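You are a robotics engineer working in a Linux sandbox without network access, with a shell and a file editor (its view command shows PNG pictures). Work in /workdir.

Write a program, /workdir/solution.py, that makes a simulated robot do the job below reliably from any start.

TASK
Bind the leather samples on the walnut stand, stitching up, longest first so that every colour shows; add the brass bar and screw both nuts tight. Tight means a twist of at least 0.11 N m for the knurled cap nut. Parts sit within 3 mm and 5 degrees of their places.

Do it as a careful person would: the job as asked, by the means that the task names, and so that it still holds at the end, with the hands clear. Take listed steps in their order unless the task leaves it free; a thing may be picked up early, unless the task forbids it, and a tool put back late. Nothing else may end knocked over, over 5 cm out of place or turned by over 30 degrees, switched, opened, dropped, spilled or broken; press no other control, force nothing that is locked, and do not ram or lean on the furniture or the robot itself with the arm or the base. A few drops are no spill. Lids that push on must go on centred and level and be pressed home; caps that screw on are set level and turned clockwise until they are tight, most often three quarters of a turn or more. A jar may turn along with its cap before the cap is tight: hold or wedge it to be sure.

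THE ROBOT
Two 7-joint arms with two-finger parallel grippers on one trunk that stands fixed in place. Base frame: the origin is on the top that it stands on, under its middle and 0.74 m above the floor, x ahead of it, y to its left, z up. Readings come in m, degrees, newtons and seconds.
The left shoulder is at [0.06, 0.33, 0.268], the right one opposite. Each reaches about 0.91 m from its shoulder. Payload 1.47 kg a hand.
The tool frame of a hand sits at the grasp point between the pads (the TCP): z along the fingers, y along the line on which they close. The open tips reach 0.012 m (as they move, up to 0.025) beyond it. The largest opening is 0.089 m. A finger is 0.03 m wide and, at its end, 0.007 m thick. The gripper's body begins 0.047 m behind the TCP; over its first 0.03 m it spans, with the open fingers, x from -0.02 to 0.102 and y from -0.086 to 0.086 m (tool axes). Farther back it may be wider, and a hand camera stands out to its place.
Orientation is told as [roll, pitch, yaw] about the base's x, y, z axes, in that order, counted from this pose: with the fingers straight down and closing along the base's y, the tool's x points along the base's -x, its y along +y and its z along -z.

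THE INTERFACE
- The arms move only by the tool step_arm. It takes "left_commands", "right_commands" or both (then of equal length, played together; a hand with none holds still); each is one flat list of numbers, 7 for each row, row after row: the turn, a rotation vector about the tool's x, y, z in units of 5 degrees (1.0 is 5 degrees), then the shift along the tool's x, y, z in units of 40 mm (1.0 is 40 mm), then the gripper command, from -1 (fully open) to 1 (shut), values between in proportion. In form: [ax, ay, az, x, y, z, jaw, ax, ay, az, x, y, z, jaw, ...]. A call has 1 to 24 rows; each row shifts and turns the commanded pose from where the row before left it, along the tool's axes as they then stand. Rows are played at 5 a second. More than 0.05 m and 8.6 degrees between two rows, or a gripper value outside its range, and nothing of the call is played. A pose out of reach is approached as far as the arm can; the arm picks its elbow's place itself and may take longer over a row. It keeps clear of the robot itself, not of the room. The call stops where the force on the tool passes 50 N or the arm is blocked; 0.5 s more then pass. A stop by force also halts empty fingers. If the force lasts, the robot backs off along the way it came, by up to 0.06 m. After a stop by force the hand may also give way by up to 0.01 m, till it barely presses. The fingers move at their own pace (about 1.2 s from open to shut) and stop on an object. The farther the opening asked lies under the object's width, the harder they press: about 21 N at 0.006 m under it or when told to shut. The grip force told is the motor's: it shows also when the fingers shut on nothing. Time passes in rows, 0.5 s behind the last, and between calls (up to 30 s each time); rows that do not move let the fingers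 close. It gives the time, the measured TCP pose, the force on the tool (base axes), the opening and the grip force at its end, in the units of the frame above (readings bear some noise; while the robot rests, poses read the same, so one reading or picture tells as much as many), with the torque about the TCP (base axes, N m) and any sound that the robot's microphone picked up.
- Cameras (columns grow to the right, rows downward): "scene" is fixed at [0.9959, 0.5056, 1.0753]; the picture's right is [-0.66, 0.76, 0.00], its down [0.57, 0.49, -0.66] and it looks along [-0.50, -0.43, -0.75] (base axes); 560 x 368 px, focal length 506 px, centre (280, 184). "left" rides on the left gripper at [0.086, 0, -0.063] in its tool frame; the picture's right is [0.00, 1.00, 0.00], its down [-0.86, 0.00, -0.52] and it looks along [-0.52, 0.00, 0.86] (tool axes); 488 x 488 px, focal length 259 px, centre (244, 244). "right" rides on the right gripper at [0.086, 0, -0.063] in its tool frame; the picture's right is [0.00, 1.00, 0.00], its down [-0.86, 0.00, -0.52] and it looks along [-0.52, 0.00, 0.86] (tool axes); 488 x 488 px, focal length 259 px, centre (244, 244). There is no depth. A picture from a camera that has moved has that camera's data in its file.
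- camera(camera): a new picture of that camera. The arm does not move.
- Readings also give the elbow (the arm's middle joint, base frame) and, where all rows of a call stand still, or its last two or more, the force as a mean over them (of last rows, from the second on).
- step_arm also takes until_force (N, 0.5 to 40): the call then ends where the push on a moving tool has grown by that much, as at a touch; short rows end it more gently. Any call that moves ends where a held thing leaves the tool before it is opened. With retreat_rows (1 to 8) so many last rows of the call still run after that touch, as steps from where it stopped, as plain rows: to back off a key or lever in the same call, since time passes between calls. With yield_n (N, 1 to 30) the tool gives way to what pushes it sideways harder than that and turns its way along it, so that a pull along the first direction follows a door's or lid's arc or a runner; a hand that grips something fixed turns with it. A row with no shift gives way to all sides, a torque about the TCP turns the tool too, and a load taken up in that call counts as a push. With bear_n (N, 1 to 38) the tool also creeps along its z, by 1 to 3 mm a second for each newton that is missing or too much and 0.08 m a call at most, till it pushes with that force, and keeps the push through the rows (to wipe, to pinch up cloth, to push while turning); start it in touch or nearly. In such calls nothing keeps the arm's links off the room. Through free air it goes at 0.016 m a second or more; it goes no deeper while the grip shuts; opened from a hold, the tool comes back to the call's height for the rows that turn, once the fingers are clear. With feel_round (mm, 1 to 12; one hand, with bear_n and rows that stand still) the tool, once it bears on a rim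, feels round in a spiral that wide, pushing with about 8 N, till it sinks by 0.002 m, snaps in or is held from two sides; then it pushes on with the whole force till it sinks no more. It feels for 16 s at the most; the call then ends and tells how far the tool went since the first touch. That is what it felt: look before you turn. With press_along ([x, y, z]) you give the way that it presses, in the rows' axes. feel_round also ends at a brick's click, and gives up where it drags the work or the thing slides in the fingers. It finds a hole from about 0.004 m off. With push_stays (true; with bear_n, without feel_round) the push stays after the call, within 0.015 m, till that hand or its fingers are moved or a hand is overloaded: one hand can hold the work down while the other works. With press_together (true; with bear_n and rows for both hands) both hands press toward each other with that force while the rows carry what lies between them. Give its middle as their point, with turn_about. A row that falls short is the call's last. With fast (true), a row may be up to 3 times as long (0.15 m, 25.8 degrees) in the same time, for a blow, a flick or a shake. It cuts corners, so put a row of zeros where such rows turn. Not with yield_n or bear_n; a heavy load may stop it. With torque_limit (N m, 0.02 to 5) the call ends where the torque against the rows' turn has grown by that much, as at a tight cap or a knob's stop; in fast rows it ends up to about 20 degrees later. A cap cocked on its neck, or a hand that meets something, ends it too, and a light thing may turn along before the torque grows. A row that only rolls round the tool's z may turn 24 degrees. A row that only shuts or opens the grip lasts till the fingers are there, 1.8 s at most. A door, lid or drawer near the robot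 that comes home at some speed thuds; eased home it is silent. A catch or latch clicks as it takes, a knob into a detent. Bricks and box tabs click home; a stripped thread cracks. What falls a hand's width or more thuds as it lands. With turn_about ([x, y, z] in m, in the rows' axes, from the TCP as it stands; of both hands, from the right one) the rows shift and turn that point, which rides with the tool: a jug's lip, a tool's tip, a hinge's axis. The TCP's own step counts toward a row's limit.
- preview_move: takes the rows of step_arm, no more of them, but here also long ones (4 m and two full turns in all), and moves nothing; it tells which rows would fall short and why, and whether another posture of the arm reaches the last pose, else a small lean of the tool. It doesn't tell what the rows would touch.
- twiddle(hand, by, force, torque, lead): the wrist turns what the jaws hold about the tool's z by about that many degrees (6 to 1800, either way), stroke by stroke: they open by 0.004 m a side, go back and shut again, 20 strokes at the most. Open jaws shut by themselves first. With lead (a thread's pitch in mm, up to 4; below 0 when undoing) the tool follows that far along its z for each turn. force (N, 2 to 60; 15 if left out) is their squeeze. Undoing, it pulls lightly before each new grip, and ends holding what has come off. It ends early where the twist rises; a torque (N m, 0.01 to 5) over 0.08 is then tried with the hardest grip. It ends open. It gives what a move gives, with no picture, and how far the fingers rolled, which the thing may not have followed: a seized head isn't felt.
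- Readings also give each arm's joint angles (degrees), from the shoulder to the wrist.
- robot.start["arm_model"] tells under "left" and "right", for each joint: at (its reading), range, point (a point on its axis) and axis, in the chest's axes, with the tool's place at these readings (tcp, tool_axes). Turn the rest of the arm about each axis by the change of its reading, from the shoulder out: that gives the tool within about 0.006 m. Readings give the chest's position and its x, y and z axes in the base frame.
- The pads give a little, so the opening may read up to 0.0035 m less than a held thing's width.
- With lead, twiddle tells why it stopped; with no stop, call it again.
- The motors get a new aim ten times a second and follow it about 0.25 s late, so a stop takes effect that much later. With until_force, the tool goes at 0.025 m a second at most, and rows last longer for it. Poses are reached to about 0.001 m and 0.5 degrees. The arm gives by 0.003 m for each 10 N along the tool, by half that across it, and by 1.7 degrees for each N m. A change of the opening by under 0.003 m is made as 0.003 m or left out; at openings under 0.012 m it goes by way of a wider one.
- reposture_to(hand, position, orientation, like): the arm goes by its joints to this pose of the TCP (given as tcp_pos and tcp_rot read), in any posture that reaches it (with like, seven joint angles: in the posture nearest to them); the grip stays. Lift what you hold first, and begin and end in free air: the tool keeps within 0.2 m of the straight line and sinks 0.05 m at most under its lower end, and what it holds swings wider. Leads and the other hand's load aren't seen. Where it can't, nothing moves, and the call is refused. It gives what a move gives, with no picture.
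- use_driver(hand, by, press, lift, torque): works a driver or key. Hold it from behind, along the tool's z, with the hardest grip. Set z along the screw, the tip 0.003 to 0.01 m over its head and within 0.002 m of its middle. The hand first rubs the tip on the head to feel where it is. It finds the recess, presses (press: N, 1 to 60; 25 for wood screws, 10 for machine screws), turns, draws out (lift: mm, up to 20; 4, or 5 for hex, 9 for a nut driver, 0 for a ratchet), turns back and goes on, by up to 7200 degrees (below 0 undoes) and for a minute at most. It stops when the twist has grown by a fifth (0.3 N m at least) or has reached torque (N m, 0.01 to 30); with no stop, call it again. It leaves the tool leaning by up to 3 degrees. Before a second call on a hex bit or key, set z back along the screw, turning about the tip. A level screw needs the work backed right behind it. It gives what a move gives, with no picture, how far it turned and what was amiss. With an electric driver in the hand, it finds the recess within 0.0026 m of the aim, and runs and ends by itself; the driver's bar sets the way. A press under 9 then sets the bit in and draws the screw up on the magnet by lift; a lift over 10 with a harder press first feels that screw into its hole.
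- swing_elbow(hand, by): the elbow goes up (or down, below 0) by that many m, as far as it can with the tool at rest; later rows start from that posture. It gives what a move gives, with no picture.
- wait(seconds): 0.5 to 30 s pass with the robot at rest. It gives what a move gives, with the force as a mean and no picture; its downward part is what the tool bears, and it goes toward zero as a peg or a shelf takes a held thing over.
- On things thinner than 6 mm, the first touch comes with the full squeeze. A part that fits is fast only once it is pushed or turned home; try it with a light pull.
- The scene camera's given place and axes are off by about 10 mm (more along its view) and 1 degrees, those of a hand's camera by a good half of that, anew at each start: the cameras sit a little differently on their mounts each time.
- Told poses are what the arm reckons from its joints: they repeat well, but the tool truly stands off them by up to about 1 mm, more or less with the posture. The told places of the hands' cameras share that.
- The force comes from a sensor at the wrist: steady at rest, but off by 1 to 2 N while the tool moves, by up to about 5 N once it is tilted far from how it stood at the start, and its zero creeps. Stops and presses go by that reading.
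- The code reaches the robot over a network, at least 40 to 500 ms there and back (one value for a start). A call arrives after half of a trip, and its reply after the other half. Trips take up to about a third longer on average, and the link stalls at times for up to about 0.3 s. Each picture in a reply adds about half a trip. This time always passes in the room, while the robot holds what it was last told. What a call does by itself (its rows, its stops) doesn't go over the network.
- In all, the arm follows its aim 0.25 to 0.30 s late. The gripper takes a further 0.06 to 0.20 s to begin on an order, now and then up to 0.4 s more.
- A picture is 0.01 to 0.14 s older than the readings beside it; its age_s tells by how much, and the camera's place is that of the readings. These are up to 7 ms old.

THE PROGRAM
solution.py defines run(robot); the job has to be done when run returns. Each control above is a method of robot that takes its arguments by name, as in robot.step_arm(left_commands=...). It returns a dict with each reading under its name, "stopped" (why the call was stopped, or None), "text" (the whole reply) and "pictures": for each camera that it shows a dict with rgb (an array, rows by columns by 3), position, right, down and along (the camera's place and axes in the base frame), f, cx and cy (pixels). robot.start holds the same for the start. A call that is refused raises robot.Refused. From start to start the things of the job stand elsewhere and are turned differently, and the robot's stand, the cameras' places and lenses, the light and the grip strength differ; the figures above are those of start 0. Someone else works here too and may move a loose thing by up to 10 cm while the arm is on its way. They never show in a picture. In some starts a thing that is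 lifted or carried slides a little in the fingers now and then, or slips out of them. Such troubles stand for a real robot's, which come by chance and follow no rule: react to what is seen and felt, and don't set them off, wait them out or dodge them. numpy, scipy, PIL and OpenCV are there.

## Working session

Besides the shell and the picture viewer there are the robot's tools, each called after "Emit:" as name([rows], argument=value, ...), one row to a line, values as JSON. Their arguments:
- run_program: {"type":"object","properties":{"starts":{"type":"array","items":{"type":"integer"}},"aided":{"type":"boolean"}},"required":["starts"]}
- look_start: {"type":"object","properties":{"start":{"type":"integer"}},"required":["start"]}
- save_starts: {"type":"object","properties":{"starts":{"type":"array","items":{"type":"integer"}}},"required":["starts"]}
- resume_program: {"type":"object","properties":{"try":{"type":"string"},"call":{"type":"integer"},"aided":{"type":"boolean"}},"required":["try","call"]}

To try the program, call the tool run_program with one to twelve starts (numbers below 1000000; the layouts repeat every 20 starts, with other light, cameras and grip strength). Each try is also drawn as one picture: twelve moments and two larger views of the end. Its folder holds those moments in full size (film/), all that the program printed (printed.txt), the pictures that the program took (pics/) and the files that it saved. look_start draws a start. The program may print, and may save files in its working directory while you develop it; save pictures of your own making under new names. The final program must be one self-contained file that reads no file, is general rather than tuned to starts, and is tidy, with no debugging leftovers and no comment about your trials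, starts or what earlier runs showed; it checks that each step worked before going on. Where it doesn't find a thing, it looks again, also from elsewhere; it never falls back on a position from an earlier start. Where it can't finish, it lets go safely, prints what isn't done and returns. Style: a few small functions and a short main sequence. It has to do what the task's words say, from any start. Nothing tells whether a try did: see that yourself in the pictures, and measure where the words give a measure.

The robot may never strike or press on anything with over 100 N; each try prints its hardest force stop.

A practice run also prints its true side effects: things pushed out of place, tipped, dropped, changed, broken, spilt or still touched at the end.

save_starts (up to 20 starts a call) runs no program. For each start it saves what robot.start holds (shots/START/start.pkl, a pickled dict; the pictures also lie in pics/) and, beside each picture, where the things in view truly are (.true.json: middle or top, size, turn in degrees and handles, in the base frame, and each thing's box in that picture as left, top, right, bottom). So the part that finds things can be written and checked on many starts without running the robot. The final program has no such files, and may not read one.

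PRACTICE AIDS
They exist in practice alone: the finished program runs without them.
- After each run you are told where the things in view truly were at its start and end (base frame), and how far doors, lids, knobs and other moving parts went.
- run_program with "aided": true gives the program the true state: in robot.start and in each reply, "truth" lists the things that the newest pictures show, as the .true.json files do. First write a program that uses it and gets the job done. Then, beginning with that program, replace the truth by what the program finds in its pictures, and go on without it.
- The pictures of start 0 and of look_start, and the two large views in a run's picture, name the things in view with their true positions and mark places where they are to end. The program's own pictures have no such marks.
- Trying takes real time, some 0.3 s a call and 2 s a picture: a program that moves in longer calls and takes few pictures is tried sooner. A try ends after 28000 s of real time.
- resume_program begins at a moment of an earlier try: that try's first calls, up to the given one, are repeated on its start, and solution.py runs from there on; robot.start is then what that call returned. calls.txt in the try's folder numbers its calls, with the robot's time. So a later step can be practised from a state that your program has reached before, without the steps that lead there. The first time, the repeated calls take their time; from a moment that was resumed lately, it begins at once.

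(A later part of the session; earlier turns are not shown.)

```bash
cd /workdir && cat dev/e2.py; echo ------; cat dev/e3.py; echo -----; cat dev/e4.py dev/e5.py; echo ----; cat dev/e6.py dev/e7.py; cat tab.py
```

```text
def fit_mount(arm, views, freedom, coarse):
    import copy
    own=[]
    for v in views:
        v=copy.copy(v); v.tool=np.eye(4); v.blockers=[]; own.append(v)
    g=np.eye(4)
    if coarse:
        g=search(own,finger_outline,g,(0.018,0.016,0.018),0.0012)
    g,q=fit(own,finger_outline,g,freedom)
    arm.mount=inv(g)@arm.mount
def run(robot):
    robot=Logger(robot)
    try: main(robot)
    finally: robot.save()
def true_all(robot):
    T={}
    for n,k,r in robot.log:
        if n in('start','camera') and r.get('truth'):
            for name,v in true_things(r).items():
                if 'nut' in name and len(v)<2 and name in T: continue
                T[name]=v
    return T
def main(robot):
    T=true_things(robot.start); L=Arm(robot,'left')
    t=T['walnut sample stand'][0]; stand=shift(*t['centre'][:2])@turn(z=t['yaw']-90)@shift(-0.065)
    views=[]
    for x,yaw in ((0.03,0),(0.07,0),(0.0,40)):
        L.move(stand@shift(x,0,0.14)@turn(z=yaw)@DOWN); views.append(L.look())
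    fit_mount(L,views,(.6,.6,.6,.01,.01,.01),True)
    stand=search(views,stand_outline,stand,(.005,.005,0),.001)
    for i in range(2):
        s,q=fit(views,stand_outline,stand,(2,2,3,.005,.005,.005))
        axis=np.cross(s[:3,2],(0,0,1)); axis=np.degrees(views[0].tool[:3,:3].T@axis)
        L.mount=turn(*axis)@L.mount
        fit_mount(L,views,(0,0,.6,.01,.01,.01),False)
    stand,q=fit(views,stand_outline,stand,(0,0,3,.005,.005,.005)); print('stand',show(stand),q)
    print('MOUNT',L.mount.tolist())
    S=sorted([v[0] for k,v in T.items() if 'leather' in k],key=lambda t:-t['size'][1])+T['brass binding bar']
    for k,t in enumerate(S):
        bar=k==10
        if bar:
            out=bar_outline; Ln=0.025; gx=0; depth=0.0065; yaw=(t['yaw']-90+60)%180-60
            s=shift(*t['centre'][:2],t['centre'][2]+0.004)@turn(z=yaw)
        else:
            Ln=t['size'][1]; out=sample_outline(Ln); depth=0.0065
            s=shift(*t['centre'][:2],0.021)@turn(z=t['yaw']-90)@shift(0.014-Ln/2)
            gx=min(Ln/2-0.014,0.055)
        grasp=lambda s:s@shift(gx,0,finger_reach(0.054)-depth)@DOWN
        L.jaw=1-2*0.066/FULLY_OPEN
        L.move(pose(L.aim[:3,:3],[*L.aim[:2,3],0.14]),shift(z=0.1)@grasp(s),shift(z=0.03)@grasp(s))
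        v=L.look(); s,q=fit([v],out,s,(2,2,3,.005,.005,.005)); print(t['name'],show(s),round(q,2))
        s=shift(*s[:3,3])@turn(z=heading(s))
        L.move(grasp(s),step=0.01); L.grip(0.045)
        held=inv(L.tool)@s
        ok=L.move(shift(z=0.1)@grasp(s),step=0.02); print(' lift',L.opening,L.stopped)
        hov=stand@shift(0.03,0,POST_TOP+0.018)@inv(held)
        L.move(pose(hov[:3,:3],[*hov[:2,3],L.aim[2,3]]),hov)
        v=L.look(); h,q=fit([v],out,v.tool@held,(1,3,1,.003,.002,.002)); h=inv(v.tool)@h; print(' held',show(inv(DOWN)@held),'->',show(inv(DOWN)@h),round(q,2))
        box=Box(v.tool@h,(-.014,Ln-.014),(-.027,.027),(-.008,0)); stack=Box(stand,(-.014,.138),(-.027,.027),(0,.018+.005*k))
        s2,q=fit([v],stand_outline,stand,(0,0,3,.005,.005,.001),[box]+[stack]*(k>0)); print(' stand',show(s2),round(q,2))
        at=lambda z,dx=0,dy=0:s2@shift(dx,dy,z)@inv(h)
        th=0.008 if bar else 0.005
        L.settle(at(POST_TOP+0.002+th))
        ok=L.move(at(POST_TOP-0.001),step=0.002,until_force=3); print(' down',ok,show(inv(s2)@L.tool@h))
        if not ok:
            L.look(); return
        top=0.0183+0.005*k+th
        if top+0.006<POST_TOP-0.002: L.move(at(top+0.006),step=0.01,until_force=6)
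        L.move(at(top-0.003),step=0.002,until_force=3); print(' seat',show(inv(s2)@L.tool@h),top,L.force,bool(L.stopped))
        L.grip(0.066); L.move(at(0.115)); v=L.look()
        f,q=fit([v],out,s2@shift(0,0,top),(1,1,3,.003,.003,.003)); print(' lies',show(inv(s2)@f),round(q,2))
        stand,q=fit([v],stand_outline,stand,(0,0,3,.005,.005,.001),[Box(stand,(-.014,.138),(-.027,.027),(0,top))])
    print('STAND',stand.tolist())
    L.move(shift(z=0.05)@L.aim)
------
def fit_mount(arm, views, freedom, coarse):
    import copy
    own=[]
    for v in views:
        v=copy.copy(v); v.tool=np.eye(4); v.blockers=[]; own.append(v)
    g=np.eye(4)
    if coarse:
        g=search(own,finger_outline,g,(0.018,0.016,0.018),0.0012)
    g,q=fit(own,finger_outline,g,freedom)
    arm.mount=inv(g)@arm.mount
def run(robot):
    robot=Logger(robot)
    try: main(robot)
    finally: robot.save()
def calib(L,stand,bl):
    views=[]; L.jaw=-1
    for x,yaw in ((0.03,0),(0.07,0),(0.0,40*L.sense)):
        L.move(stand@shift(x,0,0.14)@turn(z=yaw)@DOWN); views.append(L.look())
    fit_mount(L,views,(.6,.6,.6,.01,.01,.01),True)
    stand=search(views,stand_outline,stand,(.005,.005,0),.001,bl)
    for i in range(2):
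        s,q=fit(views,stand_outline,stand,(2,2,3,.005,.005,.005),bl)
        axis=np.cross(s[:3,2],(0,0,1)); axis=np.degrees(views[0].tool[:3,:3].T@axis)
        L.mount=turn(*axis)@L.mount
        fit_mount(L,views,(0,0,.6,.01,.01,.01),False)
    stand,q=fit(views,stand_outline,stand,(0,0,3,.005,.005,.005),bl); print('stand',show(stand),q)
    return stand
def park(A): A.move(pose(A.aim[:3,:3],[*A.aim[:2,3],0.22]),shift(0.42,0.36*A.sense,0.26)@DOWN)
def main(robot):
    L=Arm(robot,'left'); Rr=Arm(robot,'right')
    stand=shift(0.2056,0.0435,0.0009)@turn(z=7.3)
    bl=[Box(stand,(-.014,.138-.011*k),(-.027,.027),(0,.0183+.005*(k+1))) for k in range(10)]
    sl=calib(L,stand,bl)
    L.move(shift(0.42,0.2,0.26)@DOWN,shift(0.5,0.42,0.3)@DOWN)
    sr=calib(Rr,stand,bl); A=Rr
    s=shift(0.212,0.352,0.016)@turn(z=-51); grasp=lambda s:s@shift(0,0,finger_reach(0.054)-0.0065)@DOWN
    A.jaw=1-2*0.066/FULLY_OPEN
    print(A.move(shift(z=0.07)@grasp(s),shift(z=0.03)@grasp(s)),A.joints,A.stopped)
    v=A.look(); s,q=fit([v],bar_outline,s,(2,2,3,.005,.005,.005)); print('bar',show(s),round(q,2))
    s=shift(*s[:3,3])@turn(z=heading(s))
    A.move(grasp(s),step=0.01); A.grip(0.045); held=inv(A.tool)@s
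    A.move(shift(z=0.03)@grasp(s),step=0.02); print(' lift',A.opening,A.stopped)
    hov=sr@shift(0.03,0,POST_TOP+0.018)@inv(held)
    r=A.read(robot.swing_elbow(hand='right',by=0.3)); print('swing',A.joints,A.elbow,r['stopped'])
    for g in (shift(0.24,0.3,0.08)@turn(z=-35)@DOWN,shift(0.26,0.2,0.14)@DOWN,hov):
        ok=A.move(g); print('  via',ok,A.joints,A.elbow)
        if not ok: return
    v=A.look(); h,q=fit([v],bar_outline,v.tool@held,(1,3,1,.003,.002,.002)); h=inv(v.tool)@h; print(' held',show(inv(DOWN)@held),'->',show(inv(DOWN)@h),round(q,2))
    s2,q=fit([v],stand_outline,sr,(0,0,3,.005,.005,.001),bl+[Box(v.tool@h,(-.011,.011),(-.027,.027),(-.008,0))]); print(' stand',show(s2),round(q,2))
    at=lambda z:s2@shift(0,0,z)@inv(h)
    A.settle(at(POST_TOP+0.01))
    ok=A.move(at(0.0763-0.003),step=0.002,until_force=3); print(' seat',ok,show(inv(s2)@A.tool@h))
    A.grip(0.066); A.move(at(0.115)); A.look(); park(A)
    A=L
    n=shift(0.415,0.066,0); g=lambda yaw:n@shift(z=0.0025+finger_reach(0.017))@turn(z=yaw)@DOWN
    A.jaw=1-2*0.03/FULLY_OPEN
    A.move(shift(z=0.1)@g(0),shift(z=0.02)@g(0)); A.look()
    for yaw in (90,0):
        A.move(shift(z=0.02)@g(yaw)); A.move(g(yaw),step=0.01); A.grip(0.008); print('nut',A.opening,A.force)
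        if yaw: A.grip(0.03); A.move(shift(z=0.02)@g(yaw))
    held=inv(A.tool)@n
    at=lambda z,x=0:sl@shift(x,-HOLE_Y,z)@inv(held)
    A.move(shift(z=0.1)@g(0)); A.move(at(POST_TOP+0.01,0.03)); A.look()
    A.settle(at(POST_TOP+0.003)); A.look()
    ok=A.move(at(POST_TOP-0.01),step=0.002,until_force=3); print(' touch',ok,show(inv(sl)@A.tool@held),A.force); A.look()
    for i in range(4):
        r=A.read(robot.twiddle(hand='left',by=720,lead=1.0,torque=0.15)); A.aim=A.tool
        print(r['text'].split('right_tcp')[0][:700], [l for l in r['text'].split('\n')[-5:]]); print(show(inv(sl)@A.tool@held)); A.look()
        if r['stopped']: break
    A.move(shift(z=0.04)@A.aim); A.look()
-----
def run(robot):
    robot=Logger(robot)
    try: main(robot)
    finally: robot.save()
def main(robot):
    A=Arm(robot,'left')
    sl=shift(0.20538,0.04347,0.0009)@turn(z=7.18)
    for side,guess in ((-1,(0.467,-0.001)),(1,(0.488,0.169))):
        n=shift(*guess); g=lambda yaw:n@shift(z=0.003+finger_reach(0.017))@turn(z=yaw)@DOWN
        A.jaw=1-2*0.03/FULLY_OPEN
        A.move(pose(A.aim[:3,:3],[*A.aim[:2,3],0.14]),shift(z=0.1)@g(0),shift(z=0.03)@g(0)); A.look()
        t=min((t for t in robot.truth if 'nut' in t['name']),key=lambda t:np.linalg.norm(np.array(t['centre'][:2])-guess)); n=shift(*t['centre'][:2]); print(t['centre'])
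        for yaw in (90,0):
            A.move(shift(z=0.02)@g(yaw)); A.move(g(yaw),step=0.01); A.grip(0.008); print('nut',A.opening,A.force)
            if yaw: A.grip(0.03); A.move(shift(z=0.02)@g(yaw))
        if A.opening<0.012: return
        held=inv(A.tool)@shift(*A.tool[:2,3])
        at=lambda z,x=0:sl@shift(x,side*HOLE_Y,z)@inv(held)
        A.move(shift(z=0.1)@g(0)); A.move(at(POST_TOP+0.012,0.03)); A.look()
        A.settle(at(POST_TOP+0.004)); A.look()
        ok=A.move(at(POST_TOP-0.01),step=0.002,until_force=3); A.rest(); print(' touch',ok,show(inv(sl)@A.tool@held),A.force); A.look()
        for i in range(5):
            r=A.read(robot.twiddle(hand='left',by=900,lead=1.0,torque=0.15)); A.aim=A.tool
            print(r['time'],r['left_ft_torque'],A.opening,A.force,r['text'].split('chest axes')[1].split('\n')[1:]); print(show(inv(sl)@A.tool@held)); A.look()
            print([t['centre']+[t['yaw'],t['tilt']] for t in robot.truth if 'nut' in t['name'] or 'stand' in t['name']])
            if r['stopped']: break
        A.jaw=1-2*0.03/FULLY_OPEN
        A.move(shift(z=0.04)@A.aim); A.look()
def run(robot):
    robot=Logger(robot)
    try: main(robot)
    finally: robot.save()
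def tr(robot): return [t['centre']+[t['yaw'],t['tilt']] for t in robot.truth if 'nut' in t['name'] or 'stand' in t['name']]
def tail(r): return r['text'].split('chest axes')[1].split('\n')[1:]
def main(robot):
    A=Arm(robot,'left')
    A.mount=np.array([[0.011799363028676818, -0.8566103961187939, -0.5158288517457331, 0.093247521032484], [0.9998762220384557, 0.004738387343315458, 0.015002942627696657, -0.004224227594206476], [-0.01040747972482984, -0.5159420286685208, 0.8565602765825588, -0.07296808812149115], [0.0, 0.0, 0.0, 1.0]])
    sl=shift(0.20538,0.04347,0.0009)@turn(z=7.18)
    def measure(sl):
        bl=[Box(sl,(-.014,.138-.011*k),(-.027,.027),(0,.0183+.005*(k+1))) for k in range(10)]+[Box(sl,(-.011,.011),(-.027,.027),(0,.0765)),Box(sl,(-.009,.009),(-.027,-.009),(0,.091))]
        views=[]
        for x,yaw in ((0.03,0),(0.07,0),(0.0,40)):
            A.move(sl@shift(x,0,0.14)@turn(z=yaw)@DOWN); views.append(A.look())
        s,q=fit(views,stand_outline,sl,(0,0,3,.005,.005,.0003),bl); print('stand',show(s),q,tr(robot)); return s
    A.jaw=1-2*0.03/FULLY_OPEN
    sl=measure(sl)
    side,guess=1,(0.488,0.169)
    n=shift(*guess); g=lambda yaw:n@shift(z=0.0045+finger_reach(0.017))@turn(z=yaw)@DOWN
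    A.move(shift(z=0.1)@g(0),shift(z=0.03)@g(0)); A.look()
    for yaw in (90,0):
        A.move(shift(z=0.02)@g(yaw)); A.move(g(yaw),step=0.01); A.grip(0.008); print('nut',A.opening,A.force)
        if yaw: A.grip(0.03); A.move(shift(z=0.02)@g(yaw))
    held=inv(A.tool)@shift(*A.tool[:2,3])
    at=lambda z,x=0,y=0:sl@shift(x,side*HOLE_Y+y,z)@inv(held)
    A.move(shift(z=0.1)@g(0)); A.move(at(POST_TOP+0.012,0.03)); A.look()
    for dx,dy in ((0,0),(1,0),(-1,0),(0,1),(0,-1),(2,0),(0,2)):
        A.settle(at(POST_TOP+0.003,dx*.001,dy*.001))
        ok=A.move(at(POST_TOP-0.008,dx*.001,dy*.001),step=0.002,until_force=3); f=A.force; A.rest(); print(' touch',dx,dy,mm((inv(sl@shift(0,HOLE_Y))@A.tool@held)[:3,3]),f,A.force)
    r=A.read(robot.step_arm(left_commands=[0,0,0,0,0,0,A.jaw]*2,bear_n=8,feel_round=4)); A.aim=A.tool
    print(r['time'],tail(r),r['stopped'],mm((inv(sl@shift(0,HOLE_Y))@A.tool@held)[:3,3]),A.force); A.look(); print(tr(robot))
    if (inv(sl)@A.tool@held)[2,3]>0.084: return
    for i in range(2):
        r=A.read(robot.twiddle(hand='left',by=1800,lead=1.0,torque=0.15)); A.aim=A.tool
        print(r['time'],A.opening,tail(r)); print(show(inv(sl)@A.tool@held)); A.look(); print(tr(robot))
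        if r['stopped']: break
    A.grip(0.0); A.rest()
    for i in range(14):
        A.move(A.aim@turn(z=1.5)); T=[]
        for j in range(3): r=A.read(robot.wait(seconds=0.5)); T.append(r['left_ft_torque'][2])
        print(round(heading(A.tool@DOWN),1),T,r['left_finger_force'],tail(r))
    A.grip(0.026); A.move(shift(z=0.04)@A.aim); measure(sl)
----
def run(robot):
    robot=Logger(robot)
    try: main(robot)
    finally: robot.save()
def tr(robot): return [t['centre']+[t['yaw'],t['tilt']] for t in robot.truth if 'nut' in t['name'] or 'stand' in t['name']]
def tail(r): return r['text'].split('chest axes')[1].split('\n')[1:]
def main(robot):
    A=Arm(robot,'left'); A.jaw=1
    def creep(n,step,limit):
        for i in range(n):
            A.move(A.aim@turn(z=step)); T=[]
            for j in range(2): r=A.read(robot.wait(seconds=0.5)); T.append(r['left_ft_torque'][2])
            extra=''
            if i%4==3: A.look(); extra=[(t['yaw']) for t in robot.truth if 'nut' in t['name'] or 'stand' in t['name']]
            print(round(heading(A.tool@DOWN),1),T,np.round(A.force,1),extra,tail(r))
            if np.mean(T)>limit: break
        A.look(); print(tr(robot))
    A.grip(0.026); g=shift(0.199,0.065,0.0775+0.0045+0.0252)@turn(z=60)@DOWN
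    A.move(shift(z=0.02)@A.aim,shift(z=0.02)@pose(DOWN[:3,:3],g[:3,3]),shift(z=0.02)@g); A.move(g,step=0.005); A.grip(0)
    r=A.move(A.aim@turn(z=100),torque_limit=0.04); print(r,A.stopped,heading(A.tool@DOWN))
    creep(16,2,0.3)
    A.grip(0.026); g=shift(0.203,0.029,0.0765+0.0045+0.0252)@turn(z=10)@DOWN
    A.move(shift(z=0.02)@A.aim,shift(z=0.02)@g); A.move(g,step=0.005); A.grip(0)
    creep(16,1,0.5)
    A.grip(0.026); A.move(shift(z=0.04)@A.aim); A.look(); print(tr(robot))
def run(robot):
    robot=Logger(robot)
    try: main(robot)
    finally: robot.save()
def tr(robot): return [t['centre']+[t['yaw']] for t in robot.truth if 'nut' in t['name'] or 'stand' in t['name'] or 'bar' in t['name']]
def tail(r): return r['text'].split('chest axes')[1].split('\n')[1:]
def main(robot):
    A=Arm(robot,'left'); A.jaw=1-2*0.026/FULLY_OPEN
    for xy,torques in (((0.199,0.065),(0.15,0.15,0.2,0.25)),((0.203,0.029),(0.15,0.2,0.25,0.3,0.4,0.6))):
        g=shift(*xy,0.0765+0.0045+0.0252)@turn(z=10)@DOWN
        A.move(shift(z=0.02)@A.aim,shift(z=0.02)@g); A.move(g,step=0.005)
        for tq in torques:
            t0=robot.log[-1][2].get('time')
            r=A.read(robot.twiddle(hand='left',by=360 if tq==0.15 else 60,lead=1.0,torque=tq)); A.aim=A.tool; A.look()
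            print(tq,r['time'],tail(r),mm(A.tool[:3,3]),round(heading(A.tool@DOWN)),'\n    ',tr(robot))
    A.move(shift(z=0.04)@A.aim); A.look()
import json,pickle,sys
for s in range(20):
    T={}
    allt=[]
    for c in ['scene','left','right']:
        for t in json.load(open(f'shots/{s}/pics/000_{c}.true.json'))['things']:
            k=(t['name'],tuple(t['centre']))
            if k not in T: T[k]=t
    st=pickle.load(open(f'shots/{s}/start.pkl','rb'))
    print('== start',s,'L',st['left_tcp_pos'],'R',st['right_tcp_pos'],'chest',st['chest position'],'scene',st['pictures']['scene']['position'],st['pictures']['scene']['f'],st['pictures']['left']['f'],st['pictures']['right']['f'])
    for t in T.values():
        if 'divider' in t['name']: continue
        print('   ',t['name'][:14].ljust(14),t['centre'],t['size'],t['yaw'],t['tilt'],t['foot_top_z'], {k:v for k,v in t.items() if k not in('name','centre','size','yaw','tilt','foot_top_z','box')} or '')
```

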